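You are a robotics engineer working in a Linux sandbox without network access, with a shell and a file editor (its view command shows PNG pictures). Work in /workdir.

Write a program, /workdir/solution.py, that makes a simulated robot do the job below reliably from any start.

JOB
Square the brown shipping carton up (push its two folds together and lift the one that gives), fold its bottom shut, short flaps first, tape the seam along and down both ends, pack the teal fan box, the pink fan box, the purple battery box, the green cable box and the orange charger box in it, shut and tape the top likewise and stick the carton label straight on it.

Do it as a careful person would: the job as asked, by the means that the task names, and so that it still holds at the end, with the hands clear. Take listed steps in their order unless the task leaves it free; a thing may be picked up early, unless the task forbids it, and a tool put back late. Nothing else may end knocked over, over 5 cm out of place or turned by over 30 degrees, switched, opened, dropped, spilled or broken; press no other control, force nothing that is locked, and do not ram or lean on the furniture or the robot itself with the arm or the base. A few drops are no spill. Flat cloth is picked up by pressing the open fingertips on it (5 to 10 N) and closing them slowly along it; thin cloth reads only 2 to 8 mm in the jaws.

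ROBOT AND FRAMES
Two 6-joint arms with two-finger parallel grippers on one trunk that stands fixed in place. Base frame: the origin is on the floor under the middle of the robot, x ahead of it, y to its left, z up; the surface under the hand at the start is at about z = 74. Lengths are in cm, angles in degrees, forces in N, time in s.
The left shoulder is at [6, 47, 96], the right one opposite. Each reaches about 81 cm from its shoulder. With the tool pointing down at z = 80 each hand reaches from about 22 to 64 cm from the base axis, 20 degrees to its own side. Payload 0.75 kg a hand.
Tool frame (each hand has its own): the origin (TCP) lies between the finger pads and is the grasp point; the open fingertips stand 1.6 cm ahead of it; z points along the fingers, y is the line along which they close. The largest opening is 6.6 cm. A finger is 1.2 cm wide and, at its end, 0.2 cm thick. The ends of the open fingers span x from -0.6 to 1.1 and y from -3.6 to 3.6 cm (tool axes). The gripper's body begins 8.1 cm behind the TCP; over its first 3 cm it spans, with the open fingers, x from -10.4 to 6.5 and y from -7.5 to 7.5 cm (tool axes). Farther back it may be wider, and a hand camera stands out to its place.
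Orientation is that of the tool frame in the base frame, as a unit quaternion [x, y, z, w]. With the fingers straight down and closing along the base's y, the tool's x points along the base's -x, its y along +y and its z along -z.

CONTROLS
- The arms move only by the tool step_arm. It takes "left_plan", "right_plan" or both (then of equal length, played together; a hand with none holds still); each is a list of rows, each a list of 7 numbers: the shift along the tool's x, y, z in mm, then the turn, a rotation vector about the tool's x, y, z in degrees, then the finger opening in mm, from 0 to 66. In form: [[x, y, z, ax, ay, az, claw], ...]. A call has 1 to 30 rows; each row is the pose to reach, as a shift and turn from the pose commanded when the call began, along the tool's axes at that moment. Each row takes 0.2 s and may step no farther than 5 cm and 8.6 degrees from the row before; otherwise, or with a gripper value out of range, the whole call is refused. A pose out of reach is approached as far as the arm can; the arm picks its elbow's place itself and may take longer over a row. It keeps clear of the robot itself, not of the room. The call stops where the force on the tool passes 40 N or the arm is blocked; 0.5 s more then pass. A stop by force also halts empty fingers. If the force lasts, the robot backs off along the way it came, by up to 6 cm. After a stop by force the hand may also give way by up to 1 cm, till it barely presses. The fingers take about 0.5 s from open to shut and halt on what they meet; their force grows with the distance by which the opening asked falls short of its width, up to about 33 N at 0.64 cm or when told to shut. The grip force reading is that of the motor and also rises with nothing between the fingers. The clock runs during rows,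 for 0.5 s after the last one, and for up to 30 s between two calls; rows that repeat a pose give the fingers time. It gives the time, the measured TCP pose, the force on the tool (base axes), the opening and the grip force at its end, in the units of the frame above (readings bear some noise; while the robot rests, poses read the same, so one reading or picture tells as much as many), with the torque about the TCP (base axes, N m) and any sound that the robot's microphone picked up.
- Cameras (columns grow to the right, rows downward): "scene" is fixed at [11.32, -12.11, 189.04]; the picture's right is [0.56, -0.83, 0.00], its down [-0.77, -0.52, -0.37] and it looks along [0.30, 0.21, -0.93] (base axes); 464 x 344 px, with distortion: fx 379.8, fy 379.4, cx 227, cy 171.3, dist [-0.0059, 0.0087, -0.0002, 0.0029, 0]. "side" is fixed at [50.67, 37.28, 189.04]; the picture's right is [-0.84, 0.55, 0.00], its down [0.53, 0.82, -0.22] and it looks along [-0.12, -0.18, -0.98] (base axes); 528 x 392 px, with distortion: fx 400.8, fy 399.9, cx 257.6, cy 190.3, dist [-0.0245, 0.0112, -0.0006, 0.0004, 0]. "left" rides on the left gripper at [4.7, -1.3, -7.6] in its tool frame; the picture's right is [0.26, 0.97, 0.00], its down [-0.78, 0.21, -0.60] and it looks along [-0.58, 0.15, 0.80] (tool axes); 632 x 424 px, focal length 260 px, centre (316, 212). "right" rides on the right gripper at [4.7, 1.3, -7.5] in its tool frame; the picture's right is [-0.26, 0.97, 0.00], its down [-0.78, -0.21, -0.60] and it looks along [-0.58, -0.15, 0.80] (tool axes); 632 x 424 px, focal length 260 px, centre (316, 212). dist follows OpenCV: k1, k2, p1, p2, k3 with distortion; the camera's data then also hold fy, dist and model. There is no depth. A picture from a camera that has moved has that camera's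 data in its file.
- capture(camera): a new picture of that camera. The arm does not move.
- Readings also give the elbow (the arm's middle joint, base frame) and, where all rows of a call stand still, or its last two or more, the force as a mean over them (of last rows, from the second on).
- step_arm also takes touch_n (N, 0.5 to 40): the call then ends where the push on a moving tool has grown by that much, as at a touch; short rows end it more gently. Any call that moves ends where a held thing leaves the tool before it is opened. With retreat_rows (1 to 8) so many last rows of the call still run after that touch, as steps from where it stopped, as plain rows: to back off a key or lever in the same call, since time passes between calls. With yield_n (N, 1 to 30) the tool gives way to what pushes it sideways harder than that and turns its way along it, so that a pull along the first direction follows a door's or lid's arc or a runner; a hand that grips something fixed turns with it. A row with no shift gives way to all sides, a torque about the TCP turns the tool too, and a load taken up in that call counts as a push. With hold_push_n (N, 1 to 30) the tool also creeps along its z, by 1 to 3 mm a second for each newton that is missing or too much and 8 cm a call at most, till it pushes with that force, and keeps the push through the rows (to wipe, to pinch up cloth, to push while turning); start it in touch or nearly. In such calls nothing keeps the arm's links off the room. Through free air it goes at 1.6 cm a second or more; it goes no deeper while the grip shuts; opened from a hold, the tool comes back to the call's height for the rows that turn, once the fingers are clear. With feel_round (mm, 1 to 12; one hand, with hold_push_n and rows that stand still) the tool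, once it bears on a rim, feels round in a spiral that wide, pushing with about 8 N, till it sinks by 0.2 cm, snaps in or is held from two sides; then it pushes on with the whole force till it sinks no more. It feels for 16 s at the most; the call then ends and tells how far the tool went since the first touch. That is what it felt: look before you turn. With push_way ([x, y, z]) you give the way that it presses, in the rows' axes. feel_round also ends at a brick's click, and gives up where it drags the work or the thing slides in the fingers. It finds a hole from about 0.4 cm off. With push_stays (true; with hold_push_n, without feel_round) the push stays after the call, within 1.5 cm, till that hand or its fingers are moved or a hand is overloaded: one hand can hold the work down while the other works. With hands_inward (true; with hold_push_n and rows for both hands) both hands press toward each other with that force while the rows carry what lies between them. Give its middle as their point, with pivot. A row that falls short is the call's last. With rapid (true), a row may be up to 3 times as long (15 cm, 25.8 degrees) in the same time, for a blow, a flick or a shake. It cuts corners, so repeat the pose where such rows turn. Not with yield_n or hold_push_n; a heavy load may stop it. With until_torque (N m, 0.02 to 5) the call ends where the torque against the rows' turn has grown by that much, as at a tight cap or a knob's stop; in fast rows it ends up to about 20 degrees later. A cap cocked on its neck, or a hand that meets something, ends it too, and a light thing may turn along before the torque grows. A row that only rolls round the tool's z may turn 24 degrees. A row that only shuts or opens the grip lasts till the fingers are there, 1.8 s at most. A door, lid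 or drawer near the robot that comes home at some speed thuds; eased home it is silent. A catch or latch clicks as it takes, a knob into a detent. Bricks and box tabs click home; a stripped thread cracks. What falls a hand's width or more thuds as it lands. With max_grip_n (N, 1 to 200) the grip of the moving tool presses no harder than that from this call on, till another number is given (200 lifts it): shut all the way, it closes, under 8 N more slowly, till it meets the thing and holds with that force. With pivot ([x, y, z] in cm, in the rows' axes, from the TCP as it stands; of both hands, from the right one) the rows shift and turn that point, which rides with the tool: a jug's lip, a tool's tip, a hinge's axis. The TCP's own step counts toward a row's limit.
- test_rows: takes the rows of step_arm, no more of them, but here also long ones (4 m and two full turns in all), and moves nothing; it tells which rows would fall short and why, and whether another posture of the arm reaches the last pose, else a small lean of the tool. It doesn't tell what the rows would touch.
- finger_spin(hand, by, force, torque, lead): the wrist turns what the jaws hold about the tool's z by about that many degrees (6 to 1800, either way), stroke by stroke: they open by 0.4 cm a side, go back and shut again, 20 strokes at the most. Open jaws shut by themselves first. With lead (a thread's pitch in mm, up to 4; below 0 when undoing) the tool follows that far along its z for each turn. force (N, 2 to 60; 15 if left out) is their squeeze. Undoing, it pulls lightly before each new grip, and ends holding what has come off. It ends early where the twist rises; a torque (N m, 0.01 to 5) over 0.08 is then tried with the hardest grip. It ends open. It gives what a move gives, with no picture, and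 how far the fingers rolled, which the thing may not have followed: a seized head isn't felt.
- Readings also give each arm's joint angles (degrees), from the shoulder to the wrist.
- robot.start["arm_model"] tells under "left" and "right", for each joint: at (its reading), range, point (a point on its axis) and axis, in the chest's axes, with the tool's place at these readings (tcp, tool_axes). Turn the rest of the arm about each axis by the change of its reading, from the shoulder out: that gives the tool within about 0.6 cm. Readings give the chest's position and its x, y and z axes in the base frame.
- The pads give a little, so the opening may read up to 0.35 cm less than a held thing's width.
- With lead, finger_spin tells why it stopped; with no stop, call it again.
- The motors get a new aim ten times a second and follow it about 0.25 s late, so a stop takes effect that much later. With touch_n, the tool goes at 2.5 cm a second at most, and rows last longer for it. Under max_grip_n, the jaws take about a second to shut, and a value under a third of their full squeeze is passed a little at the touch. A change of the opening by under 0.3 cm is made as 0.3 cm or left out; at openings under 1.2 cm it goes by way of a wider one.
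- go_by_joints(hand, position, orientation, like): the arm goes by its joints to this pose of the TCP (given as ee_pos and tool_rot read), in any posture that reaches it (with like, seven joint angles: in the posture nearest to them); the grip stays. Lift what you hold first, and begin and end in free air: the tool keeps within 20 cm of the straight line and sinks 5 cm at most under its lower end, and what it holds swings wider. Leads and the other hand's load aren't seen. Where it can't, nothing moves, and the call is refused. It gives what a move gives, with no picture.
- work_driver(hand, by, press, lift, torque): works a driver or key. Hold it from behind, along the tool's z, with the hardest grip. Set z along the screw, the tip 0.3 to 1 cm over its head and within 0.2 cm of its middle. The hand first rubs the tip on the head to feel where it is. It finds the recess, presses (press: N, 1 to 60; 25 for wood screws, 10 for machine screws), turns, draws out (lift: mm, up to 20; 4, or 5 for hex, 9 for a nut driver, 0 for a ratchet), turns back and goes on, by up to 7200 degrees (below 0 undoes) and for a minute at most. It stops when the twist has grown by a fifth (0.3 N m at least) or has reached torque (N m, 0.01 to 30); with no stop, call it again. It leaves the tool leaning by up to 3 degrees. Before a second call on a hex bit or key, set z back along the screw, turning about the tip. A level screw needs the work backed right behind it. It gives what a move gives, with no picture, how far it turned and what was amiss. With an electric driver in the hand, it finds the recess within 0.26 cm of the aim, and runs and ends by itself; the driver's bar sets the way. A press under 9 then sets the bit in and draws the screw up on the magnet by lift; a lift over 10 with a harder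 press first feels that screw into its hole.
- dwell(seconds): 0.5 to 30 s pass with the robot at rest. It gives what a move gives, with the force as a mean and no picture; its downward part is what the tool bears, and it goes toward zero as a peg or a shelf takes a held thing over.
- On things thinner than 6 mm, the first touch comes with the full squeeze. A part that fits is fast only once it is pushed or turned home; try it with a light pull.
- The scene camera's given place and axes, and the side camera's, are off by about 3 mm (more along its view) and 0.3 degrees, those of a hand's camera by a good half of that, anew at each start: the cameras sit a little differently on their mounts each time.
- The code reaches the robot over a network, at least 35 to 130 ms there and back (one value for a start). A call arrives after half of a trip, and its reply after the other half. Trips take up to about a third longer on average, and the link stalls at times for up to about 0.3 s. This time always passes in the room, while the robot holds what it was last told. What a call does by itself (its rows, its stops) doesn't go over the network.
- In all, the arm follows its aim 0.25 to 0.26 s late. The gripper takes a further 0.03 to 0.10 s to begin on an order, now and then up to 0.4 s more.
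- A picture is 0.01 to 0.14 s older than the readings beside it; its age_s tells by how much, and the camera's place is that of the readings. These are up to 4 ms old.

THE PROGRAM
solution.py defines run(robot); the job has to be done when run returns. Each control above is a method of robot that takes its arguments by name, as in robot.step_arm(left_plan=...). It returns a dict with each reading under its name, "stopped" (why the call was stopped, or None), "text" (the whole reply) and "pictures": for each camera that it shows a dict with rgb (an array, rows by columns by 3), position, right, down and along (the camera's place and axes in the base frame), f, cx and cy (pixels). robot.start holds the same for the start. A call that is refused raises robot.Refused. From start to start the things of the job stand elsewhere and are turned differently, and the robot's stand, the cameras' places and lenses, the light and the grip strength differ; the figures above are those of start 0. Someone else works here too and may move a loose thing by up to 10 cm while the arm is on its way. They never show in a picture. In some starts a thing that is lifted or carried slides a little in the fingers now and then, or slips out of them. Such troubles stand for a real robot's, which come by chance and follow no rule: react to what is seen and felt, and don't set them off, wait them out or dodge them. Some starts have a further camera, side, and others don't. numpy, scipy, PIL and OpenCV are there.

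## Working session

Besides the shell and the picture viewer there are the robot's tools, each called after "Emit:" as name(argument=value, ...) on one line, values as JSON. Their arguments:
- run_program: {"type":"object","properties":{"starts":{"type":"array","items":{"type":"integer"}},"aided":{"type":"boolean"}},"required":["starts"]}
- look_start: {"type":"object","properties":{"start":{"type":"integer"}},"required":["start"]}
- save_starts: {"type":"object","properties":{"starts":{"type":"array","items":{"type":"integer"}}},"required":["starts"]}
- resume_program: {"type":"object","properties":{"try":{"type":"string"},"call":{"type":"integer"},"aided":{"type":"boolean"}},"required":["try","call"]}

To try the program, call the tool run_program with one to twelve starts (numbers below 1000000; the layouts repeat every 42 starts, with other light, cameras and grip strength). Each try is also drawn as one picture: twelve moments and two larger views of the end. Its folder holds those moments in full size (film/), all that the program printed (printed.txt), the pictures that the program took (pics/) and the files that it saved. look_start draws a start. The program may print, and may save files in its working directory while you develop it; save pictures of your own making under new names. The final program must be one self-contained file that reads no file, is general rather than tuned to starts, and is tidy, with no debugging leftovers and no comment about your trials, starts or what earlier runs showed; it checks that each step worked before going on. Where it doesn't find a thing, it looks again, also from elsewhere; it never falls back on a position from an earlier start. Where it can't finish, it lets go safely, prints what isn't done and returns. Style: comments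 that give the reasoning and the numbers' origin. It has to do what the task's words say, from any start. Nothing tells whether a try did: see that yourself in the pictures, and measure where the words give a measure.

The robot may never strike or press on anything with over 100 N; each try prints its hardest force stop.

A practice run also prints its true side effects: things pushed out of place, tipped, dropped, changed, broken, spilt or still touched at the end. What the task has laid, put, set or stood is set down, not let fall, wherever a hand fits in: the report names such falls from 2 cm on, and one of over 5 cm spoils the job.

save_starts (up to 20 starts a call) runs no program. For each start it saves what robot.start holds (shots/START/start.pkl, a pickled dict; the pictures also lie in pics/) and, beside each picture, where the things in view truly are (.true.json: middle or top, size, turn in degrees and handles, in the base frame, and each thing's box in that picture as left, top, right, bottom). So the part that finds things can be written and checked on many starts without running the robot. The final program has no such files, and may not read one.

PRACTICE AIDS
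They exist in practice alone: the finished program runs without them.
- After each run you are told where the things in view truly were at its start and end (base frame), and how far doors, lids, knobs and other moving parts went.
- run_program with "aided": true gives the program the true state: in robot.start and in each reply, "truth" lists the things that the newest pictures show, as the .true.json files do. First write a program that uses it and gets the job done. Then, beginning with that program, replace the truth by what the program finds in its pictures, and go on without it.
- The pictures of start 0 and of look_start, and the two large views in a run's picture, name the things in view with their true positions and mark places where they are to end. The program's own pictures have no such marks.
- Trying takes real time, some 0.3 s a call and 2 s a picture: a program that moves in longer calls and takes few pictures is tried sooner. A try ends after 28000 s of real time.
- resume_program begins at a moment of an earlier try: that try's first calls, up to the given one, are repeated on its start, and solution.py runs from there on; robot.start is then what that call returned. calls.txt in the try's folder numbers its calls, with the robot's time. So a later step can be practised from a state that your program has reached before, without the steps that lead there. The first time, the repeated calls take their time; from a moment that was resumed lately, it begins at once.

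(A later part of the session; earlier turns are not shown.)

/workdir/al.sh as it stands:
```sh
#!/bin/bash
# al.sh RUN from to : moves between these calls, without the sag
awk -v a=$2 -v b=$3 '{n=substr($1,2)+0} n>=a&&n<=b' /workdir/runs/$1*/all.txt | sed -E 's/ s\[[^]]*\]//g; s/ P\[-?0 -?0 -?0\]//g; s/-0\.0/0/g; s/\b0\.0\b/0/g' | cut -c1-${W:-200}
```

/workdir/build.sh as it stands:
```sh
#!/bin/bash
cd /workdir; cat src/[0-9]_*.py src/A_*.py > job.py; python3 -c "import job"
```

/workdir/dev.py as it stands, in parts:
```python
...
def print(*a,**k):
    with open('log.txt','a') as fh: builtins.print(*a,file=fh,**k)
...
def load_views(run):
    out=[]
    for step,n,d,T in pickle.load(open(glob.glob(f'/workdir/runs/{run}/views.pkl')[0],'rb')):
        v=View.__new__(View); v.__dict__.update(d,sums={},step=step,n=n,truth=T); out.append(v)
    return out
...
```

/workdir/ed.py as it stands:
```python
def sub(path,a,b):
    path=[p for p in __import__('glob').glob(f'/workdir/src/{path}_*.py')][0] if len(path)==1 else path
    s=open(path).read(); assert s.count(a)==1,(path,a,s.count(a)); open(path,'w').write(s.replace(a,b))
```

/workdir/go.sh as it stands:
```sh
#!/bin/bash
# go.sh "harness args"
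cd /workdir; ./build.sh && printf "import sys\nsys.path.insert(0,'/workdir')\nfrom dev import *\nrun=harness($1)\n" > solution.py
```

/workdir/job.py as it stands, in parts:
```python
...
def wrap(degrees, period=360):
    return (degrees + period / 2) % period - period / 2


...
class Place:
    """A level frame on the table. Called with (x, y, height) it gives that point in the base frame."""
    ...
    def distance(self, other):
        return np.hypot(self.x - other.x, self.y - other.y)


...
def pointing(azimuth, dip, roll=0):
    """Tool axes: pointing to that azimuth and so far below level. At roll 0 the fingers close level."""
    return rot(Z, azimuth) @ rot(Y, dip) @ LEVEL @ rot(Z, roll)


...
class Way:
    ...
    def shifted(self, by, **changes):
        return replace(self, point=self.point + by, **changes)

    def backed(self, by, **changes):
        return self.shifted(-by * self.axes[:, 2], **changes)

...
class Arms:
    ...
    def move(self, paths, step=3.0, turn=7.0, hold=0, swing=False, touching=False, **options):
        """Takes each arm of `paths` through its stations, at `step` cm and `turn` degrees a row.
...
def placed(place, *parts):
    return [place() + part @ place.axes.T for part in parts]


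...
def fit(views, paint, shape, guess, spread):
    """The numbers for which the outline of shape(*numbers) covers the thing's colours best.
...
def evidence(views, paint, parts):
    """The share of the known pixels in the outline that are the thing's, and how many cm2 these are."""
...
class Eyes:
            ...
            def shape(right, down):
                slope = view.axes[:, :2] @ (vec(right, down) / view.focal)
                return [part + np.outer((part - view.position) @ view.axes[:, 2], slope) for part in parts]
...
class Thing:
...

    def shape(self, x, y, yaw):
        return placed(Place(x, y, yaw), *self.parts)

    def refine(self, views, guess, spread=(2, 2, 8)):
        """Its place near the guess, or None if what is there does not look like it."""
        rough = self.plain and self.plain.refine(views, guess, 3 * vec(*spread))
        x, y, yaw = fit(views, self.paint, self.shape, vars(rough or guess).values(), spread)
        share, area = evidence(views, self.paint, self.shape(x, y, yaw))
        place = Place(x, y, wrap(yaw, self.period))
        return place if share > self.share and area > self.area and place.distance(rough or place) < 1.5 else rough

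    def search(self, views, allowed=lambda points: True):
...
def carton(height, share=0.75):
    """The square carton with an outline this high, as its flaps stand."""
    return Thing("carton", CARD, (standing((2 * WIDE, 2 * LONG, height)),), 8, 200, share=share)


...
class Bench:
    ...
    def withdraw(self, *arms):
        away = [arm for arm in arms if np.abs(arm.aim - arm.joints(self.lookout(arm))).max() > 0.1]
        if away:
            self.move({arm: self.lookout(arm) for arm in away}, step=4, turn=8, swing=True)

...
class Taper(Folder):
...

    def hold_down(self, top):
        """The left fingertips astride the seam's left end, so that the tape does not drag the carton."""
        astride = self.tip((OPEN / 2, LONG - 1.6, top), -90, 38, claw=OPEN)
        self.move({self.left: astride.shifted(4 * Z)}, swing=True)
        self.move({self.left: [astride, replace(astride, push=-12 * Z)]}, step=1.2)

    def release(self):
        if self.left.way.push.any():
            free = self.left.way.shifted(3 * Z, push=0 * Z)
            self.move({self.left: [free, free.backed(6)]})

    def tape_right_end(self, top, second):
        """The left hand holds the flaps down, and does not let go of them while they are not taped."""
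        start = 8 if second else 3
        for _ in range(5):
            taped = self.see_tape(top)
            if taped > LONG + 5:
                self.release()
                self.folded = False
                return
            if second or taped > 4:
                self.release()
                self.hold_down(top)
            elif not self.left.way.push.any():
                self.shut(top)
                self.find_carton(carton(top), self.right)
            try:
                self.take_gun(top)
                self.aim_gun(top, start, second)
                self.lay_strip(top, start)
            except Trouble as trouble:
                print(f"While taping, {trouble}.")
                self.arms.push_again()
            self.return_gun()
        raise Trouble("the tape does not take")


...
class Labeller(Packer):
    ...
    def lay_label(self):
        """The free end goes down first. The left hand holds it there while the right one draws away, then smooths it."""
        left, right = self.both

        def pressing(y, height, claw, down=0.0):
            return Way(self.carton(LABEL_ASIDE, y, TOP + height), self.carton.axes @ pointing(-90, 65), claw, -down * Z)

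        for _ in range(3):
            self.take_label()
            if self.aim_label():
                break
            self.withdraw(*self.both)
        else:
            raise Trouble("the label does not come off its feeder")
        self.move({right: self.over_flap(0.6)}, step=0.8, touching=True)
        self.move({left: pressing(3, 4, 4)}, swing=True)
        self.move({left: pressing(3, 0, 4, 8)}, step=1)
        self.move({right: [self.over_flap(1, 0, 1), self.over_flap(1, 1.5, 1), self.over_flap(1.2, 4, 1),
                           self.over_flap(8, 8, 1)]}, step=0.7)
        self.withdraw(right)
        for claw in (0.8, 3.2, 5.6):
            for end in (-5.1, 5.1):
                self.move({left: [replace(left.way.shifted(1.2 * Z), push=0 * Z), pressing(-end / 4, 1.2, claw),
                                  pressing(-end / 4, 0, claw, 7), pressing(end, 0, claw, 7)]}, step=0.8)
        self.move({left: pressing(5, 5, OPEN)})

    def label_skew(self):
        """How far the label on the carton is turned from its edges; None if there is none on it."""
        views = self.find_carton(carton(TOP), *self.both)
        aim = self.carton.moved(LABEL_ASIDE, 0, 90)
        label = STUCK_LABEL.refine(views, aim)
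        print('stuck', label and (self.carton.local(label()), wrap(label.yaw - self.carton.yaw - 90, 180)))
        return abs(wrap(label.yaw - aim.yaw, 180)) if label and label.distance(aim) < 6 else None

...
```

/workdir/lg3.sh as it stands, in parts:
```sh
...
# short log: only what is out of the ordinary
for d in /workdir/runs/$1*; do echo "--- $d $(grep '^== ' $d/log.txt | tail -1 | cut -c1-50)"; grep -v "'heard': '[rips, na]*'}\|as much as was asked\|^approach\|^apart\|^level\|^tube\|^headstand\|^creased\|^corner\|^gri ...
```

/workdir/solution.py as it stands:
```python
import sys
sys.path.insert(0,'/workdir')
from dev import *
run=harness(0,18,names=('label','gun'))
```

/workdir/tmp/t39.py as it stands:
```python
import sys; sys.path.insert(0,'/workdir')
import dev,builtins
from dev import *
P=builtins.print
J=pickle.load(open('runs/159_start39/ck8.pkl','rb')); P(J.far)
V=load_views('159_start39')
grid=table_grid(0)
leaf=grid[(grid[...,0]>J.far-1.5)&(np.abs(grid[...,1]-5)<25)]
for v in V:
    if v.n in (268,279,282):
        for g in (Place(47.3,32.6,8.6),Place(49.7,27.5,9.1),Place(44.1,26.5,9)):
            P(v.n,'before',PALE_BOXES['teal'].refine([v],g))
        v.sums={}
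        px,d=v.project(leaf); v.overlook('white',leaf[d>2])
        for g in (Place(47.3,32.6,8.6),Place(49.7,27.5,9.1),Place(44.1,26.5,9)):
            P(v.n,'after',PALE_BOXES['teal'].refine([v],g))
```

```bash
cd /workdir; for s in 37 40; do grep -a "^==\|While\|roomiest" runs/159_start$s/log.txt | cut -c1-150; done
```

```text
== 0 finding the things: call 26 t=33 cpu=4 carton 39.5 2.8 4 | C[39.5 12.3 74.2]-87/0 bw178 carton[52.4 -44.4 81.5]-62/0 gun[49.3 -25.8 76.9]6/0 roll
roomiest [39.5  2.8  3.9] 0 1.1
== 1 squaring the carton: call 65 t=110 cpu=3 carton 39.9 3.3 6 | C[40.8 3.7 74.2]-84/0 carton[52.4 -44.4 81.5]-62/0
== 2 standing it bottom up: call 78 t=134 cpu=1 carton 39.4 1.6 -0 | C[30.9 2.1 88.1]-90/90 bbf-2 carton[52.4 -44.4 81.5]-62/0 rbf-2
== 3 folding the bottom shut: call 97 t=182 cpu=1 carton 39.5 1.7 -1 | C[31.7 2.1 88.1]-87/90 carton[52.4 -44.4 81.5]-62/0
== 4 taping the bottom to one end: call 143 t=248 cpu=1 carton 40.1 3.1 2 | C[31.7 2.4 88.1]-88/90 carton[52.4 -44.4 81.5]-62/0
== 5 turning the carton round: call 175 t=289 cpu=2 carton 42.7 1.1 -1 | C[52.6 1.4 88.1]89/90 carton[52.4 -44.4 81.5]-62/0
== 6 taping the bottom to the other end: call 219 t=360 cpu=1 carton 42.7 1.3 -2 | C[52.6 1.4 88.1]89/90 carton[52.4 -44.4 81.5]-62/0 ftf1
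== 7 turning it upright: call 250 t=408 cpu=1 carton 38.8 3.7 1 | C[30.3 3.8 79.2]92/90 btf-2 carton[52.4 -44.4 81.5]-62/0 ftf1 gun[49.5 -25.3 76.9]7/
While packing the teal box, the arm was stopped: stopped in row 8 (left hand): the held thing left the tool; the commanded pose is now the measured on
== 8 packing the teal box: call 285 t=458 cpu=1 carton 38.9 3.9 1 | C[30.3 3.8 79.3]92/90 btf-1 carton[52.4 -44.4 81.5]-62/0 ftf1 ltf1 rtf-1
== 9 packing the pink box: call 307 t=490 cpu=0 carton 39.0 3.9 1 | C[30.2 3.8 79.2]92/90 btf-1 carton[52.4 -44.4 81.5]-62/0 ftf1 ltf1 rtf-1
== 10 making room between the fans: call 311 t=499 cpu=0 carton 39.0 3.9 1 | C[30.2 3.8 79.2]92/90 btf-1 carton[52.4 -44.4 81.5]-62/0 ftf1 ltf1 rtf-1
== 11 packing the purple box: call 330 t=526 cpu=0 carton 38.9 3.9 0 | C[30.2 3.9 79.3]92/90 btf-1 carton[52.4 -44.4 81.5]-62/0 ftf1 ltf1 rtf-1
== 12 packing the green box: call 350 t=557 cpu=0 carton 38.9 3.9 0 | C[30.2 3.8 79.3]92/90 btf-1 carton[52.4 -44.4 81.5]-62/0 ftf1 ltf1 rtf-1
== 13 packing the orange box: call 372 t=587 cpu=0 carton 38.9 3.9 0 | C[30.1 4.1 79.3]92/90 btf-1 carton[52.4 -44.4 81.5]-62/0 ftf1 ltf1 rtf-1
== 14 folding the top shut: call 399 t=646 cpu=1 carton 38.6 3.8 1 | C[30.2 4.3 79.2]92/90 btf90 carton[52.4 -44.4 81.5]-62/0 ftf90 ltf90 rtf90
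While taping, the arm was stopped: stopped in row 10 (right hand): the held thing left the tool; the commanded pose is now the measured one.
== 15 taping the top to one end: call 492 t=792 cpu=13 carton 38.9 4.3 1 | C[30.2 4.3 79.2]92/90 btf90 carton[52.4 -44.4 81.5]-62/0 ftf90 gun[50.5 -25
== 16 turning the carton round: call 524 t=835 cpu=2 carton 45.8 3.7 -1 | C[55.6 3.8 79.2]-90/90 btf90 carton[52.4 -44.4 81.5]-62/0 ftf90 gun[50.5 -25
While putting the tape gun back, the arm was stopped: stopped in row 13 (right hand): the held thing left the tool; the commanded pose is now the meas
== 17 taping the top to the other end: call 597 t=956 cpu=13 carton 45.9 3.9 -2 | C[55.6 3.8 79.2]-90/90 btf90 carton[52.4 -44.4 81.5]-62/0 ftf90 gun[
== 18 sticking the label on: call 636 t=1026 cpu=1 carton 49.8 3.3 -9 | C[59.4 2.0 79.2]-99/90 btf90 carton[55.3 2.7 84.5]-9/0 ftf90 gun[50.2 -25.3 76
== 0 finding the things: call 26 t=32 cpu=4 carton 38.2 5.0 1 | C[39.0 14.0 74.2]-90/0 bw178 carton[49.5 -39.0 81.5]-90/0 gun[40.4 -26.1 76.9]10/0 rol
roomiest [38.2  5.1  0.9] -3 0.0
== 1 squaring the carton: call 65 t=108 cpu=3 carton 40.5 3.9 4 | C[41.3 3.6 74.2]-86/0 bw95 carton[49.5 -39.0 81.5]-90/0 gun[40.4 -26.1 76.9]10/0 rol
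While standing it bottom up, the fingers missed the carton's flaps.
== 2 standing it bottom up: call 107 t=180 cpu=4 carton 33.6 4.2 0 | C[25.4 4.1 88.1]-90/90 carton[49.5 -39.0 81.5]-90/0 lbf1
== 3 folding the bottom shut: call 126 t=227 cpu=1 carton 33.9 4.1 -0 | C[25.6 4.5 88.1]-87/90 carton[49.5 -39.0 81.5]-90/0
== 4 taping the bottom to one end: call 171 t=293 cpu=2 carton 34.0 5.6 3 | C[25.8 4.7 88.1]-87/90 carton[49.5 -39.0 81.5]-90/0
== 5 turning the carton round: call 203 t=333 cpu=1 carton 36.5 4.2 -1 | C[46.6 3.9 88.1]88/90 carton[49.5 -39.0 81.5]-90/0
== 6 taping the bottom to the other end: call 250 t=404 cpu=1 carton 36.7 4.1 -1 | C[46.8 3.8 88.1]88/90 carton[49.5 -39.0 81.5]-90/0
== 7 turning it upright: call 281 t=449 cpu=1 carton 38.1 4.2 -0 | C[29.8 4.2 79.2]90/90 btf-1 carton[49.5 -39.0 81.5]-90/0 ftf1 gun[41.2 -25.5 76.9]1
== 8 packing the teal box: call 304 t=479 cpu=0 carton 38.2 4.2 -0 | C[29.8 4.2 79.2]90/90 btf-1 carton[49.5 -39.0 81.5]-90/0 ftf1 ltf1 rtf1
== 9 packing the pink box: call 323 t=506 cpu=0 carton 38.2 4.2 -0 | C[29.8 4.2 79.2]90/90 btf-1 carton[49.5 -39.0 81.5]-90/0 ftf1 ltf1 rtf1
== 10 making room between the fans: call 327 t=514 cpu=0 carton 38.2 4.2 -0 | C[29.8 4.2 79.2]90/90 btf-1 carton[49.5 -39.0 81.5]-90/0 ftf1 ltf1 rtf1
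== 11 packing the purple box: call 349 t=549 cpu=1 carton 38.2 4.2 -0 | C[29.8 4.2 79.2]90/90 btf-1 carton[49.5 -39.0 81.5]-90/0 ftf1 ltf1 rtf1
== 12 packing the green box: call 372 t=590 cpu=1 carton 38.2 4.2 -0 | C[29.8 4.2 79.2]90/90 btf-1 carton[49.5 -39.0 81.5]-90/0 ftf1 ltf1 rtf1
== 13 packing the orange box: call 395 t=620 cpu=1 carton 38.2 4.2 -0 | C[29.6 4.2 79.2]90/90 btf-1 carton[49.5 -39.0 81.5]-90/0 ftf1 ltf1 rtf1
== 14 folding the top shut: call 422 t=677 cpu=1 carton 38.0 4.1 1 | C[29.7 4.5 79.2]91/90 btf90 carton[49.5 -39.0 81.5]-90/0 ftf90 ltf90 rtf90
== 15 taping the top to one end: call 464 t=739 cpu=1 carton 38.1 4.5 1 | C[29.7 4.5 79.2]91/90 btf90 carton[49.5 -39.0 81.5]-90/0 ftf90 gun[40.9 -26.
== 16 turning the carton round: call 496 t=780 cpu=1 carton 44.2 3.9 -1 | C[54.1 3.4 79.2]-91/90 btf90 carton[49.5 -39.0 81.5]-90/0 ftf90 gun[40.9 -26
== 17 taping the top to the other end: call 540 t=848 cpu=1 carton 44.2 3.9 -1 | C[54.1 3.4 79.2]-91/90 btf90 carton[49.5 -39.0 81.5]-90/0 ftf90 gun[4
== 18 sticking the label on: call 580 t=916 cpu=1 carton 47.6 3.9 -0 | C[57.6 3.6 79.2]-90/90 btf90 carton[52.9 3.9 84.5]0/0 ftf90 gun[41.1 -25.9 76.9
```

```bash
cd /workdir; grep -n "\.shape(" src/*.py | grep -v "points.shape\|spots.shape"; python3 - <<'E'
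from ed import sub
sub('3','''    def shape(self, x, y, yaw):
        return placed(Place(x, y, yaw), *self.parts)

''','')
sub('3','''        x, y, yaw = fit(views, self.paint, self.shape, vars(rough or guess).values(), spread)
        share, area = evidence(views, self.paint, self.shape(x, y, yaw))
        place = Place(x, y, wrap(yaw, self.period))
        return place if share > self.share and area > self.area and place.distance(rough or place) < 1.5 else rough
''','''        near = (rough or guess).moved
        place = near(*fit(views, self.paint, lambda *by: placed(near(*by), *self.parts), (0, 0, 0), spread))
        share, area = evidence(views, self.paint, placed(place, *self.parts))
        if share > self.share and area > self.area and place.distance(rough or place) < 1.5:
            return replace(place, yaw=wrap(place.yaw, self.period))
        return rough
''')
E
./build.sh; python3 tmp/t39.py | grep before; python3 tmp/tpick.py | wc -l; for s in 10 27 31 33 34 35 36 41; do grep -a "^== 1[578]" runs/159_start$s/log.txt | sed 's/.*carton \([0-9.]* [-0-9.]* [-0-9]*\) | \(C[^ ]* [^ ]* [^ ]*\).*/\1 \2/' | tr '\n' '|'; echo; done; ./al.sh 159_start37 600 636 | cut -c1-150
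```

```text
src/3_things.py:31:        share, area = evidence(views, self.paint, self.shape(x, y, yaw))
268 before Place(x=np.float64(47.31049940218243), y=np.float64(32.60055130114104), yaw=np.float64(8.577775456121955))
268 before Place(x=np.float64(47.31324026828364), y=np.float64(32.60018799752433), yaw=np.float64(8.568213381630898))
268 before Place(x=np.float64(47.313556132807044), y=np.float64(32.598606893270144), yaw=np.float64(8.559196231594129))
279 before Place(x=np.float64(43.87732011718683), y=np.float64(26.525231090706022), yaw=np.float64(9.24510111836139))
279 before Place(x=np.float64(43.877155396819916), y=np.float64(26.526252551811496), yaw=np.float64(9.235682709144754))
279 before Place(x=np.float64(43.87759741902123), y=np.float64(26.523810840046796), yaw=np.float64(9.258286719294432))
282 before Place(x=np.float64(50.07731583158987), y=np.float64(27.64871041650862), yaw=np.float64(9.10703285213232))
282 before Place(x=np.float64(43.84815892641492), y=np.float64(26.655989524271874), yaw=np.float64(8.668423456843342))
282 before Place(x=np.float64(43.85154721022091), y=np.float64(26.657256792313373), yaw=np.float64(8.669205475386605))
18
38.1 4.8 2 C[29.1 4.5 79.2]93/90|38.7 4.2 -3 C[48.1 3.4 79.2]-92/90|42.4 3.0 -3 C[51.8 2.1 79.2]-93/90|
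37.9 4.5 1 C[28.8 4.6 79.2]91/90|38.6 5.0 -2 C[47.8 4.4 79.2]-92/90|42.4 3.7 -5 C[51.6 2.6 79.2]-96/90|
38.0 4.4 2 C[28.6 4.2 79.2]92/90|38.9 5.2 -0 C[47.8 5.4 79.2]-89/90|42.9 4.9 0 C[51.8 5.4 79.2]-89/90|
38.4 4.8 1 C[28.7 4.4 79.2]91/90|39.1 5.5 -1 C[47.7 5.0 79.2]-91/90|43.4 4.6 -8 C[52.0 3.3 79.2]-98/90|
37.7 4.2 0 C[27.7 4.2 79.2]91/90|38.8 4.9 -3 C[47.0 4.0 79.2]-92/90|42.7 3.8 -2 C[50.9 3.2 79.2]-91/90|
38.4 4.0 0 C[29.3 3.6 79.2]90/90|38.8 5.0 -0 C[48.1 4.5 79.2]-90/90|42.2 2.6 -4 C[51.6 1.7 79.2]-94/90|
38.6 4.4 1 C[29.9 4.4 79.2]92/90|39.0 4.9 -1 C[48.6 4.8 79.2]-90/90|43.1 5.6 -0 C[52.8 5.8 79.2]-90/90|
39.8 4.8 1 C[30.6 4.4 79.2]91/90|39.9 5.0 -1 C[49.1 4.3 79.2]-91/90|44.1 4.9 -7 C[53.4 3.5 79.2]-97/90|
#603 approach:995 R p[51.2 -44.6 81.0] e[-0.5 0.1 -0.5] F[-6 -1 -0] o6.57
#608 take_label:2012 R p[45.0 -47.5 89.3] e[-0.1 0.4 -0.2] F[3 -1 -3] o2.96
#609 take_label:2013 R p[44.9 -47.8 81.3] e[-0.1 0.1 -0.2] F[-2 1 3] o2.96
#611 take_label:2016 R p[47.6 -46.3 82.5] e[-0.1 0.2 0.1] F[3 1 -4] o0.04
#612 take_label:2017 R p[45.1 -47.9 87.5] e[0 0 0] F[3 -1 -5] o0.04
#613 take_label:2018 R p[43.1 -48.8 95.4] e[-0.2 0 -0.1] F[1 -0 -3] o0.04
#614 aim_label:2033 R p[50.0 -0.3 92.9] e[-0.4 0.2 -0.5] F[-6 -3 2] o0.04 L p[50.5 3.9 88.5] e[0 0.3 -0.9] F[-8 6 -3] o6.61
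#619 lay_label:2063 R p[50.5 -0.6 85.7] e[0.1 -0.1 0.7] F[-5 -6 2] o0.04
#620 lay_label:2064 L p[50.7 6.5 88.6] e[0.2 -0.1 0.2] F[2 -1 1] o3.99
#621 lay_label:2065 L p[50.5 6.8 84.7] e[0 0.2 0.3] P[0 0 -8] F[-2 5 18] o3.88
#622 lay_label:2066 R p[50.3 -8.4 92.5] e[0 0.1 0.1] F[6 4 -3] o1.03
#625 lay_label:2071 L p[52.4 0.5 84.6] e[2.1 2.0 0.2] P[0 0 -7] F[-5 11 12] o0.72
#626 lay_label:2071 L p[49.5 7.3 84.6] e[-1.0 -1.3 0.2] P[0 0 -7] F[5 -8 8] o0.72
#627 lay_label:2071 L p[52.5 0.8 84.6] e[2.2 2.3 0.2] P[0 0 -7] F[-7 12 13] o3.19
#628 lay_label:2071 L p[49.2 7.0 84.6] e[-1.3 -1.7 0.2] P[0 0 -7] F[7 -10 7] o3.23
#629 lay_label:2071 L p[52.5 0.8 84.6] e[2.2 2.3 0.2] P[0 0 -7] F[-6 11 12] o5.59
#630 lay_label:2071 L p[49.3 7.1 84.6] e[-1.3 -1.5 0.2] P[0 0 -7] F[6 -9 7] o5.62
#631 lay_label:2073 L p[50.2 8.7 88.5] e[-0.4 0.1 -0.9] F[0 0 -3] o6.61
```

```bash
cd /workdir; python3 - <<'E'
import sys; sys.path.insert(0,'/workdir')
import dev,builtins
from dev import *
P=builtins.print
V=load_views('159_start33')
for t in V[-1].truth: P(t)
ims=[]
for s in (10,27,31,33,37,41):
    V=load_views(f'159_start{s}')
    ims.append(Image.fromarray(V[-2].rgb))
W=Image.new('RGB',(632*3,424*2))
for j,im in enumerate(ims): W.paste(im,(j%3*632,j//3*424))
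W.save('tmp/m.png')
E
ls runs/159_start33
```

```text
{'name': 'brown shipping carton', 'centre': [52.0, 3.3, 79.2], 'size': [25.0, 10.1, 0.4], 'yaw': -98.0, 'tilt': 90, 'foot_top_z': [74.2, 84.3]}
{'name': 'carton label', 'centre': [47.8, 4.3, 84.6], 'size': [7.6, 11.4, 0.0], 'yaw': -8.0, 'tilt': 0, 'foot_top_z': [84.4, 84.7]}
{'name': 'brown shipping carton right top flap', 'centre': [41.7, -3.5, 83.9], 'handles': [[42.2, 0.2, 83.9]], 'moves': 'turns', 'axis': [-0.99, 0.13, 0.0], 'pivot': [41.1, -8.0, 83.9], 'now': 90.0, 'shut_open': [90.0, 0.0]}
{'name': 'brown shipping carton left top flap', 'centre': [44.0, 12.6, 83.9], 'handles': [[43.5, 8.9, 83.9]], 'moves': 'turns', 'axis': [0.99, -0.13, 0.0], 'pivot': [44.6, 17.1, 83.9], 'now': 90.0, 'shut_open': [90.0, 0.0]}
{'name': 'brown shipping carton right wall', 'centre': [41.1, -8.0, 79.2], 'moves': 'turns', 'axis': [0.0, 0.0, -1.0], 'pivot': [50.0, -9.1, 79.2], 'now': 89.5, 'shut_open': [90.0, 0.0]}
{'name': 'brown shipping carton back top flap', 'centre': [38.3, 5.1, 84.3], 'handles': [[42.0, 4.6, 84.3]], 'moves': 'turns', 'axis': [0.14, 0.99, 0.0], 'pivot': [33.8, 5.8, 84.3], 'now': 89.7, 'shut_open': [90.0, 0.0]}
{'name': 'red tape gun', 'centre': [39.1, -27.5, 76.9], 'size': [30.7, 12.5, 5.8], 'yaw': 6.0, 'tilt': 0, 'foot_top_z': [74.0, 79.8], 'handles': [[30.0, -30.2, 76.9]]}
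{'name': 'brown shipping carton left wall', 'centre': [44.6, 17.1, 79.2], 'moves': 'turns', 'axis': [0.0, 0.0, -1.0], 'pivot': [35.7, 18.1, 79.2], 'now': 89.5, 'shut_open': [90.0, 0.0]}
{'name': 'brown shipping carton back wall', 'centre': [33.8, 5.8, 79.2], 'moves': 'turns', 'axis': [0.0, 0.0, -1.0], 'pivot': [32.2, -6.6, 79.2], 'now': 90.5, 'shut_open': [90.0, 0.0]}
{'name': 'brown shipping carton front top flap', 'centre': [47.4, 3.9, 84.3], 'handles': [[43.8, 4.5, 84.3]], 'moves': 'turns', 'axis': [-0.14, -0.99, 0.0], 'pivot': [52.0, 3.3, 84.3], 'now': 90.2, 'shut_open': [90.0, 0.0]}
all.txt
calls.txt
ck1.pkl
ck10.pkl
ck11.pkl
ck12.pkl
ck13.pkl
ck14.pkl
ck15.pkl
ck16.pkl
ck17.pkl
ck18.pkl
ck19.pkl
ck2.pkl
ck3.pkl
ck4.pkl
ck5.pkl
ck6.pkl
ck7.pkl
ck8.pkl
ck9.pkl
film
film.png
log.txt
pics
printed.txt
solution.py
views.pkl
```

View /workdir/runs/159_start33/film.png

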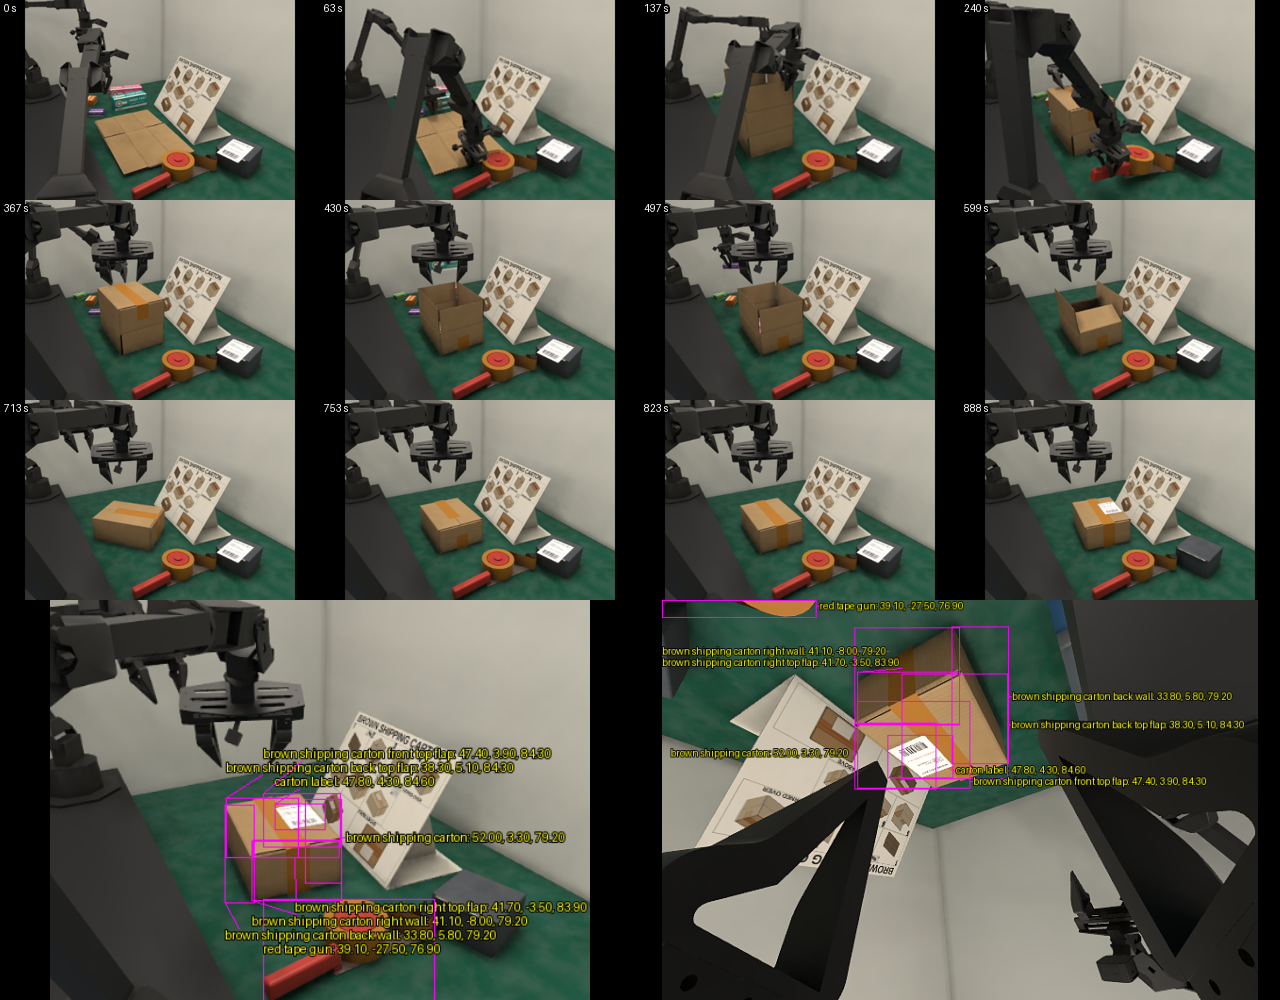

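```bash
cd /workdir; cat src/6_flaps.py; grep -n "def tip" -A8 src/5_carton.py
```

```text
# ---------------------------------------------------------------------------------------------
# Folding the flaps
# ---------------------------------------------------------------------------------------------

def on_flap(hinge, inward, angle, radius, off):
    """The point `off` outside a flap that is folded in by `angle` from upright."""
    return hinge + radius * (sin(angle) * inward + cos(angle) * Z) + off * (sin(angle) * Z - cos(angle) * inward)


class Folder(Handler):
    """`rim` is the height of the long flaps' folds; those of the short ones lie a card's thickness lower."""

    def tip(self, point, azimuth, dip, roll=0, claw=0.0, down=0.0):
        """A hand in the carton's frame. Of an open one the finger farther from the robot is placed."""
        return Way(self.carton(*point), self.carton.axes @ pointing(azimuth, dip, roll), claw, -down * Z,
                   vec(0, -np.sign(azimuth) * claw / 2, TIP[2]))

    def on_long(self, rim, side, angle, y, radius, dip, roll=0, claw=OPEN, force=3.0):
        """The outer fingertip on the far (side 1) or near long flap, pushing square to it."""
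        hinge = vec(side * (WIDE - BOARD), y, rim)
        way = self.tip(on_flap(hinge, -side * X, angle, radius, 0.4), -90 * side, dip, roll, claw)
        return replace(way, at=vec(0, claw / 2, TIP[2]), push=self.carton.axes @ on_flap(0 * Z, -side * X, angle, 0, -force))

    def spread_long_flaps(self, rim):
        """A long flap that leans in by only two degrees locks the short ones, so both are first bent outward."""
        def station(arm, angle, radius=7.4, force=0.0):
            hinge, inward = vec(arm.side * (WIDE - BOARD), 0, rim), -arm.side * X
            way = self.tip(on_flap(hinge, inward, angle, radius, -0.6), -90 * arm.side, 57)
            return arm.reaching(replace(way, push=self.carton.axes @ on_flap(0 * Z, inward, angle, 0, force)))

        self.move({arm: station(arm, 15, 12.5) for arm in self.both}, swing=True)
        self.move({arm: [station(arm, 18, 10.5), station(arm, 18), station(arm, 5), station(arm, -5, force=5),
                         station(arm, -15, force=5)] for arm in self.both}, step=1.5, hold=2)
        self.move({arm: [station(arm, 10), station(arm, 10, 12.5)] for arm in self.both}, step=1.5)

    def crease_short_flaps(self, rim):
        """Folds both in at once, so that the pushes cancel, and holds them past level to set."""
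        def station(arm, angle, radius=6.5, off=0.5):
            point = on_flap(vec(0, arm.side * (LONG - BOARD), rim - BOARD), -arm.side * Y, angle, radius, off)
            return self.tip(point, -90 * arm.side, 56)

        self.move({arm: station(arm, 0, 13, 3.5) for arm in self.both}, swing=True)
        self.move({arm: [station(arm, 0, 7, 3.5), *(station(arm, a) for a in np.linspace(0, 106, 10))]
                   for arm in self.both}, step=1.5, touching=True)
        self.arms.wait(4)
        self.move({arm: [station(arm, 90, 6, 1), station(arm, 90, 4, 8)] for arm in self.both}, step=2)

    def fold_near_flap(self, rim):
        """The short flaps spring up by 30 degrees or more and would jam the long ones. So each hand holds
        one down, and the right hand's free finger starts the near long flap over them. The carton is
        so light that a flap only folds while one of the hands presses it onto the table.
        """
        left, right = self.both

        def on_short(height, down=0.0):
            return self.tip((4, LONG - 4.5, rim + height), -90, 30, down=down)

        def astride(x, height, roll, claw=OPEN, deep=3.6, down=0.0):
            return self.tip((x, deep + BOARD - LONG, rim + height), 90, 30, roll, claw, down)

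        self.move({left: on_short(9), right: astride(-4.5, 10, 0, OPEN, -3)}, swing=True)
        self.move({left: [on_short(7), on_short(5)], right: [astride(-4.5, 7, 0, deep=-3), astride(-4.5, 4.5, 0, deep=2)]})
        # Behind their tips the fingers bear on the end walls' rims.
        self.move({left: [on_short(-0.8), on_short(-1.1, 14)],
                   right: [astride(-4.5, -0.8, 0), astride(-4.5, -1.1, 0, down=12)]}, step=1.2, hold=1)
        # The inner finger rolls on the rim like a wheel, so that it does not drag the carton.
        self.move({right: [astride(x, height, roll, claw, down=12) for x, height, roll, claw in (
            (-4.1, -0.8, 30, OPEN), (-3.6, -0.5, 60, OPEN), (-3.1, -0.3, 85, OPEN), (-3, -0.3, 85, 5.6),
            (-3, -0.3, 85, 4.6))]}, step=0.8, turn=6)
        # Under 45 degrees the short flaps would wedge it, so the outer finger stays on it all the way down.
        self.move({right: [self.on_long(rim, -1, angle, -6.7, 6.6, 30, roll, claw) for angle, roll, claw in (
            (57, 75, 4.4), (59, 55, 4.8), (61, 45, 5.3), (63, 35, 5.8), (75, 15, 5.8), (85, 0, 5.8))]}, step=0.8, turn=6)
        self.move({right: [self.on_long(rim, -1, 90, -6.7, 6.4, 40, -10, claw, 5) for claw in (5.8, 4.4, 3, 1.5, 0)]},
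                  step=0.8, turn=6)

    def press_long_flaps(self, rim):
        """Let go untaped, both spring up by 45 degrees; they go down again together, so that the pushes cancel."""
        def station(arm, angle, y, radius, dip, force):
            return self.on_long(rim, arm.side, angle, y * arm.side, radius, dip, claw=0, force=force)

        self.move({arm: station(arm, -10, 2, 13, 56, 0) for arm in self.both}, swing=True)
        self.move({arm: [station(arm, *numbers) for numbers in (
            (-10, 2, 7, 56, 0), (20, 2, 7, 56, 0), (45, 2, 6.8, 54, 3), (70, 4, 6.5, 48, 5), (90, 6.7, 6.4, 40, 5))]
            for arm in self.both}, step=1.2)

    def fold_far_flap(self, rim):
        """Begins with the right fingertips on the near flap, and ends with the left ones on both, astride the seam.

        The far one takes some 6 N, more than the table's friction holds, so the right hand backs the near wall.
        """
        left, right = self.both

        def backing(x, roll, claw=OPEN, down=5.0):
            return self.tip((x, -3, rim + 0.4), 90, 45, roll, claw, down)

        self.move({right: [*(backing(-4.8, 10, claw) for claw in (0, 1.6, 3.2, 4.8, OPEN)), backing(-4.8, -22),
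                           backing(-3.9, -22, down=12)]}, step=0.8, turn=6)
        self.move({left: [replace(left.way.shifted(3 * Z), push=0 * Z), self.tip((4, 17, rim + 8), -90, 48),
                          *(self.on_long(rim, 1, -20, y, 7.8, 58, force=0) for y in (17, 0))]}, step=2)
        fold = [self.on_long(rim, 1, angle, y, radius, dip, force=force) for angle, y, radius, dip, force in (
            (-5, 0, 7.6, 58, 0), (10, 0, 7.6, 58, 4), (25, 0, 7.6, 58, 5), (40, 0, 7.6, 58, 5), (55, 0, 7.3, 58, 5),
            (70, 2, 6.8, 55, 5), (85, 6, 6.2, 48, 4), (90, 7.5, 5.8, 40, 12))]
        self.move({left: fold, right: [replace(right.way, push=right.way.push - way.push * (0.6, 0.6, 0)) for way in fold]},
                  step=1.2)
        free = backing(-4.5, 0, down=0).shifted(2.5 * Z)
        self.move({right: [free, free.backed(9)]}, step=2)

    def shut(self, top):
        rim = top - BOARD
        if self.folded:
            self.find_carton(carton(top + 3, 0.5), *self.both)
            self.press_long_flaps(rim)
        else:
            self.find_carton(carton(rim + FLAP, 0.4), *self.both)
            before = self.carton
            if top == TOP:  # these flaps were its feet; the open tube's own would only shear it
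                self.spread_long_flaps(rim)
            self.crease_short_flaps(rim)
            self.find_carton(creased(top), *self.both)
            print('creased', before, self.carton)
            if self.carton.distance(before) > 2.5:
                raise Trouble("a short flap has pushed the carton along instead of folding")
            self.fold_near_flap(rim)
            self.folded = True
        self.fold_far_flap(rim)
31:        def tip(arm, place, height, push=0 * Z):
32-            return arm.reaching(Way(place(0, 13 * arm.side, height), DOWN, 0, push))
33-
34-        for attempt in range(3):
35-            now = self.carton
36-            places = [Place(now.x + dx, now.y + dy, now.yaw * share) for dx in range(-12, 9)
37-                      for dy in np.arange(-9, 9.1, 0.5) for share in (0, 0.25, 0.5, 0.75, 1)]
38-            # The hands may also take the folds a little off their middle.
39-            choices = {aside: self.roomiest(places, np.r_[hands + aside * X, rim], margin, cost)
```

```bash
cd /workdir; python3 - <<'E'
from ed import sub
sub('7','''    def hold_down(self, top):
        """The left fingertips astride the seam's left end, so that the tape does not drag the carton."""
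        astride = self.tip((OPEN / 2, LONG - 1.6, top), -90, 38, claw=OPEN)
        self.move({self.left: astride.shifted(4 * Z)}, swing=True)
        self.move({self.left: [astride, replace(astride, push=-12 * Z)]}, step=1.2)

    def release(self):
        if self.left.way.push.any():
            free = self.left.way.shifted(3 * Z, push=0 * Z)
            self.move({self.left: [free, free.backed(6)]})
''','''    def hold_down(self, arm, top):
        """Its fingertips astride the seam's end, so that the other hand does not drag the carton."""
        astride = self.tip((OPEN / 2, arm.side * (LONG - 1.6), top), -90 * arm.side, 38, claw=OPEN)
        self.move({arm: astride.shifted(4 * Z)}, swing=True)
        self.move({arm: [astride, replace(astride, push=-12 * Z)]}, step=1.2)

    def release(self, arm):
        if arm.way.push.any():
            free = arm.way.shifted(3 * Z, push=0 * Z)
            self.move({arm: [free, free.backed(6)]})
''')
sub('7','''                self.release()
                self.folded = False''','''                self.release(self.left)
                self.folded = False''')
sub('7','''                self.release()
                self.hold_down(top)''','''                self.release(self.left)
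                self.hold_down(self.left, top)''')
sub('9','''        def pressing(y, height, claw, down=0.0):
            return Way(self.carton(LABEL_ASIDE, y, TOP + height), self.carton.axes @ pointing(-90, 65), claw, -down * Z)
''','''        def pressing(y, height, claw, down=0.0, along=0.0):
            return Way(self.carton(LABEL_ASIDE, y, TOP + height), self.carton.axes @ pointing(-90, 65), claw,
                       self.carton.axes @ vec(0, along, -down))
''')
sub('9','''        self.withdraw(right)
        for claw in (0.8, 3.2, 5.6):
            for end in (-5.1, 5.1):
                self.move({left: [replace(left.way.shifted(1.2 * Z), push=0 * Z), pressing(-end / 4, 1.2, claw),
                                  pressing(-end / 4, 0, claw, 7), pressing(end, 0, claw, 7)]}, step=0.8)
        self.move({left: pressing(5, 5, OPEN)})
''','''        self.withdraw(right)
        self.hold_down(right, TOP)
        for claw in (0.8, 3.2, 5.6):
            for way in (-1, 1):  # from the middle out; the fingertips' friction takes some 4 N
                self.move({left: [left.way.shifted(1.2 * Z, push=0 * Z), pressing(-way, 1.2, claw), pressing(-way, 0, claw, 5),
                                  pressing(0, 0, claw, 5, 4 * way), pressing(5.2 * way, 0, claw, 5, 4 * way)]}, step=0.8)
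        self.move({left: pressing(5, 5, OPEN)})
        self.release(right)
''')
E
grep -n "release()" src/*.py; grep -a "== 17" runs/159_start33/log.txt | cut -c1-80; ./go.sh "18,18,ckpt='159_start33',log=(18,),names=('label',)"
```

```text
== 17 taping the top to the other end: call 530 t=821 cpu=1 carton 39.1 5.5 -1 |
```

Emit:
resume_program(try="159_start33", call=530, aided=true)

```text
start 33: the program ran to its end; ended at 896 s after 42 calls; force stops 0; side effects: none; picture: runs/160_start33/film.png
truly, at the start (base frame, cm): brown shipping carton middle [40.9, 9.7, 74.2], turned -92.0 degrees; teal fan box middle [49.3, 31.6, 77.3], turned -2.0 degrees; brown shipping carton inside top [36.4, 9.9, 83.3], turned -92.0 degrees; pink fan box middle [52.3, 43.8, 77.3], turned -15.0 degrees; purple battery box middle [30.6, 30.1, 75.2], turned -28.0 degrees; green cable box middle [28.4, 56.5, 75.2], turned -166.0 degrees; orange charger box middle [31.8, 45.1, 75.7], turned -123.0 degrees; carton label middle [60.7, -33.8, 81.5], turned -74.0 degrees; brown shipping carton front bottom flap middle [31.2, 10.1, 74.2], turned to 0.0 degrees (shut 90.0, open 0.0); brown shipping carton left bottom flap middle [31.8, 13.6, 74.9], turned to 0.0 degrees (shut 90.0, open 0.0); brown shipping carton back bottom flap middle [30.5, -7.9, 75.2], turned to 0.0 degrees (shut 90.0, open 0.0); brown shipping carton left wall middle [41.0, 13.2, 74.9], turned to 2.0 degrees (shut 90.0, open 0.0); brown shipping carton right bottom flap middle [30.8, -11.4, 74.5], turned to -0.0 degrees (shut 90.0, open 0.0); brown shipping carton back wall middle [40.1, -8.3, 75.2], turned to 178.0 degrees (shut 90.0, open 0.0); brown shipping carton right wall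 middle [40.0, -11.8, 74.5], turned to 2.0 degrees (shut 90.0, open 0.0); brown shipping carton left top flap middle [50.2, 12.8, 74.9], turned to 0.0 degrees (shut 90.0, open 0.0)
truly, at the end (base frame, cm): brown shipping carton middle [48.6, 3.8, 79.2], turned -95.0 degrees; carton label middle [44.1, 4.3, 84.5], turned -5.0 degrees; brown shipping carton right top flap middle [38.7, -3.6, 83.9], turned to 90.0 degrees (shut 90.0, open 0.0); brown shipping carton left top flap middle [40.1, 12.6, 83.9], turned to 90.0 degrees (shut 90.0, open 0.0); brown shipping carton right wall middle [38.3, -8.1, 79.2], turned to 89.5 degrees (shut 90.0, open 0.0); brown shipping carton left wall middle [40.5, 17.2, 79.2], turned to 89.5 degrees (shut 90.0, open 0.0); brown shipping carton back top flap middle [34.8, 4.8, 84.3], turned to 90.0 degrees (shut 90.0, open 0.0); red tape gun middle [39.1, -27.5, 76.9], turned 6.0 degrees; brown shipping carton back wall middle [30.3, 5.2, 79.2], turned to 90.5 degrees (shut 90.0, open 0.0); brown shipping carton front top flap middle [44.0, 4.2, 84.3], turned to 90.3 degrees (shut 90.0, open 0.0)
truly, parts that move: brown shipping carton front bottom flap turns from 90 (shut) to 0 (open) degrees: 0 at the start, 0 to 90.3 on the way, 90 at the end; brown shipping carton left bottom flap turns from 90 (shut) to 0 (open) degrees: 0 at the start, -0.7 to 109.4 on the way, 89.8 at the end; brown shipping carton back bottom flap turns from 90 (shut) to 0 (open) degrees: 0 at the start, -1.4 to 90.3 on the way, 90 at the end; brown shipping carton left wall turns from 90 (shut) to 0 (open) degrees: 2 at the start, 2 to 135 on the way, 89.5 at the end; brown shipping carton right bottom flap turns from 90 (shut) to 0 (open) degrees: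 -0 at the start, -0.9 to 110.5 on the way, 89.7 at the end; brown shipping carton back wall turns from 90 (shut) to 0 (open) degrees: 178 at the start, 45 to 178 on the way, 90.5 at the end; brown shipping carton right wall turns from 90 (shut) to 0 (open) degrees: 2 at the start, 2 to 135 on the way, 89.5 at the end; brown shipping carton left top flap turns from 90 (shut) to 0 (open) degrees: 0 at the start, -0.6 to 105.9 on the way, 90 at the end
```

```bash
cd /workdir; cut -c1-200 runs/160_start33/log.txt | sed 's/btf90\|ftf90\|ltf90\|rtf90//g'; python3 - <<'E'
import sys; sys.path.insert(0,'/workdir')
import dev,builtins
from dev import *
V=load_views('160_start33')
builtins.print([t for t in V[-1].truth if 'label' in t['name']])
E
```

```text
resumed, hands off by 0.02 C[47.7 5.0 79.2]-91/90   
stuck (array([44.7, 13.4,  0. ]), np.float64(79.90751846604596))
#536 approach:998 R e[-0.2 -0.5 -0.4] F[-8 -2 -2] o6.6 | C[47.7 5.0 79.2]-91/90  carton[60.7 -33.8 81.5]-74/0  label[63.2 -33.1 77.7]-74/0  
approach label [ 61.3 -33.9  16.4] [ 61.2 -33.8  16.3]
#542 take_label:2016 R e[-0.1 -0.0 0.4] F[5 1 -2] o3.0 | C[47.7 5.0 79.2]-91/90  carton[60.7 -33.8 81.5]-74/0  label[63.2 -33.1 77.7]-74/0  
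#543 take_label:2017 R e[-0.1 -0.1 0.3] F[-3 -1 3] o3.0 | C[47.7 5.0 79.2]-91/90  carton[60.7 -33.8 81.5]-74/0  label[63.2 -33.1 77.7]-74/0  
#546 take_label:2020 R e[0.1 0.2 0.3] F[1 -0 -2] o0.0 | C[47.7 5.0 79.2]-91/90  carton[60.6 -33.8 82.9]-74/24  label[63.2 -33.1 77.7]-74/0  
#547 take_label:2021 R e[0.1 0.0 -0.3] F[3 1 -5] o0.0 | C[47.7 5.0 79.2]-91/90  carton[57.2 -34.9 84.6]-74/36  label[63.2 -33.1 77.7]-74/0  
#548 take_label:2022 R e[-0.1 0.0 0.2] F[1 -0 -3] o0.0 | C[47.7 5.0 79.2]-91/90  carton[55.0 -35.5 92.9]-74/38  label[63.2 -33.1 77.7]-74/0  
#549 aim_label:2037 R e[-0.3 -0.0 -0.2] F[-5 -3 1] o0.0 L e[-0.1 0.1 -0.6] F[-5 4 -2] o6.5 | C[47.7 5.0 79.2]-91/90  carton[42.9 4.4 90.2]-1/40  label[63.2 -33.1 77.7]-74/0  
label [ 0.2 -0.1 -0.6 35.5] 0.990272621754328 88.09058984257311
#552 lay_label:2068 R e[0.1 0.1 0.7] F[-6 -8 9] o0.0 | C[47.8 5.1 79.2]-91/90  carton[43.3 5.5 85.2]-2/0  label[63.2 -33.1 77.7]-74/0  
#553 lay_label:2069 L e[0.3 -0.2 0.3] F[1 0 2] o4.0 | C[47.8 5.1 79.2]-91/90  carton[43.3 5.5 85.2]-2/0  label[63.2 -33.1 77.7]-74/0  
#554 lay_label:2070 L e[0.1 0.2 0.5] F[-5 4 20] o3.9 | C[47.8 5.1 79.2]-91/90  carton[43.4 5.5 85.2]-2/0  label[63.2 -33.1 77.7]-74/0  
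#555 lay_label:2071 R e[0.1 0.1 -0.4] F[5 3 -3] o1.0 | C[47.8 5.1 79.2]-91/90  carton[43.4 5.3 84.7]-2/0  label[63.2 -33.1 77.7]-74/0  
#558 hold_down:1782 R e[0.2 -0.1 -0.3] F[-3 -2 1] o6.5 | C[47.8 5.1 79.2]-91/90  carton[43.4 5.3 84.6]-2/0  label[63.2 -33.1 77.7]-74/0  
#559 hold_down:1783 R e[0.1 0.4 0.9] F[-1 1 22] o6.5 | C[47.8 5.1 79.2]-91/90  carton[43.4 5.3 84.6]-2/0  label[63.2 -33.1 77.7]-74/0  
#560 lay_label:2077 L e[1.5 1.1 0.6] F[-2 10 15] o0.7 | C[48.0 4.7 79.2]-92/90  carton[43.6 5.1 84.5]-3/0  label[63.2 -33.1 77.7]-74/0  
#561 lay_label:2077 L e[-0.5 -1.0 0.6] F[1 -8 10] o0.7 | C[48.0 4.8 79.2]-92/90  carton[43.6 5.1 84.5]-3/0  label[63.2 -33.1 77.7]-74/0  
#562 lay_label:2077 L e[1.8 1.3 0.5] F[-2 10 14] o3.2 | C[48.4 4.2 79.2]-94/90  carton[43.9 4.7 84.5]-4/0  label[63.2 -33.1 77.7]-74/0  
#563 lay_label:2077 L e[-0.4 -0.9 0.6] F[2 -9 10] o3.2 | C[48.4 4.2 79.2]-94/90  carton[43.9 4.7 84.5]-4/0  label[63.2 -33.1 77.7]-74/0  
#564 lay_label:2077 L e[1.8 1.2 0.5] F[-3 10 13] o5.7 | C[48.7 3.7 79.2]-96/90  carton[44.3 4.3 84.5]-6/0  label[63.2 -33.1 77.7]-74/0  
#565 lay_label:2077 L e[-0.0 -0.3 0.6] F[3 -6 11] o5.6 | C[48.7 3.7 79.2]-95/90  carton[44.3 4.3 84.5]-6/0  label[63.2 -33.1 77.7]-74/0  
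#566 lay_label:2079 L e[-0.3 0.1 -0.9] F[1 -0 -3] o6.6 | C[48.6 3.8 79.2]-95/90  carton[44.1 4.3 84.5]-5/0  label[63.2 -33.1 77.7]-74/0  
#567 release:1788 R e[-0.1 0.1 -0.2] F[4 2 -2] o6.5 | C[48.6 3.8 79.2]-95/90  carton[44.1 4.3 84.5]-5/0  label[63.2 -33.1 77.7]-74/0  
stuck (array([4.9, 0.1, 0. ]), np.float64(-0.5745965045629191))
== 18 sticking the label on: call 572 t=896 cpu=1 carton 39.9 4.6 -5 | C[48.6 3.8 79.2]-95/90  carton[44.1 4.3 84.5]-5/0   
[{'name': 'carton label', 'centre': [44.1, 4.3, 84.5], 'size': [7.6, 11.4, 0.0], 'yaw': -5.0, 'tilt': 0, 'foot_top_z': [84.4, 84.5]}]
```

```bash
cd /workdir; python3 - <<'E'
from ed import sub
sub('9','''            for way in (-1, 1):  # from the middle out; the fingertips' friction takes some 4 N
                self.move({left: [left.way.shifted(1.2 * Z, push=0 * Z), pressing(-way, 1.2, claw), pressing(-way, 0, claw, 5),
                                  pressing(0, 0, claw, 5, 4 * way), pressing(5.2 * way, 0, claw, 5, 4 * way)]}, step=0.8)
''','''            for way, friction in ((-1, -6), (1, 4)):  # from the middle out; fingertips that lead rub harder
                self.move({left: [left.way.shifted(1.2 * Z, push=0 * Z), pressing(-way, 1.2, claw), pressing(-way, 0, claw, 5),
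                                  *(pressing(y, 0, claw, 5, friction) for y in (0, 5.2 * way))]}, step=0.8)
''')
sub('9','label.distance(aim) < 6','label.distance(aim) < 4')
E
./go.sh "6,6,ckpt='159_start38',log=(6,),names=('gun',),every=lambda w:'sweep' not in w and 'push_again' not in w"
```

```text
(no output)
```

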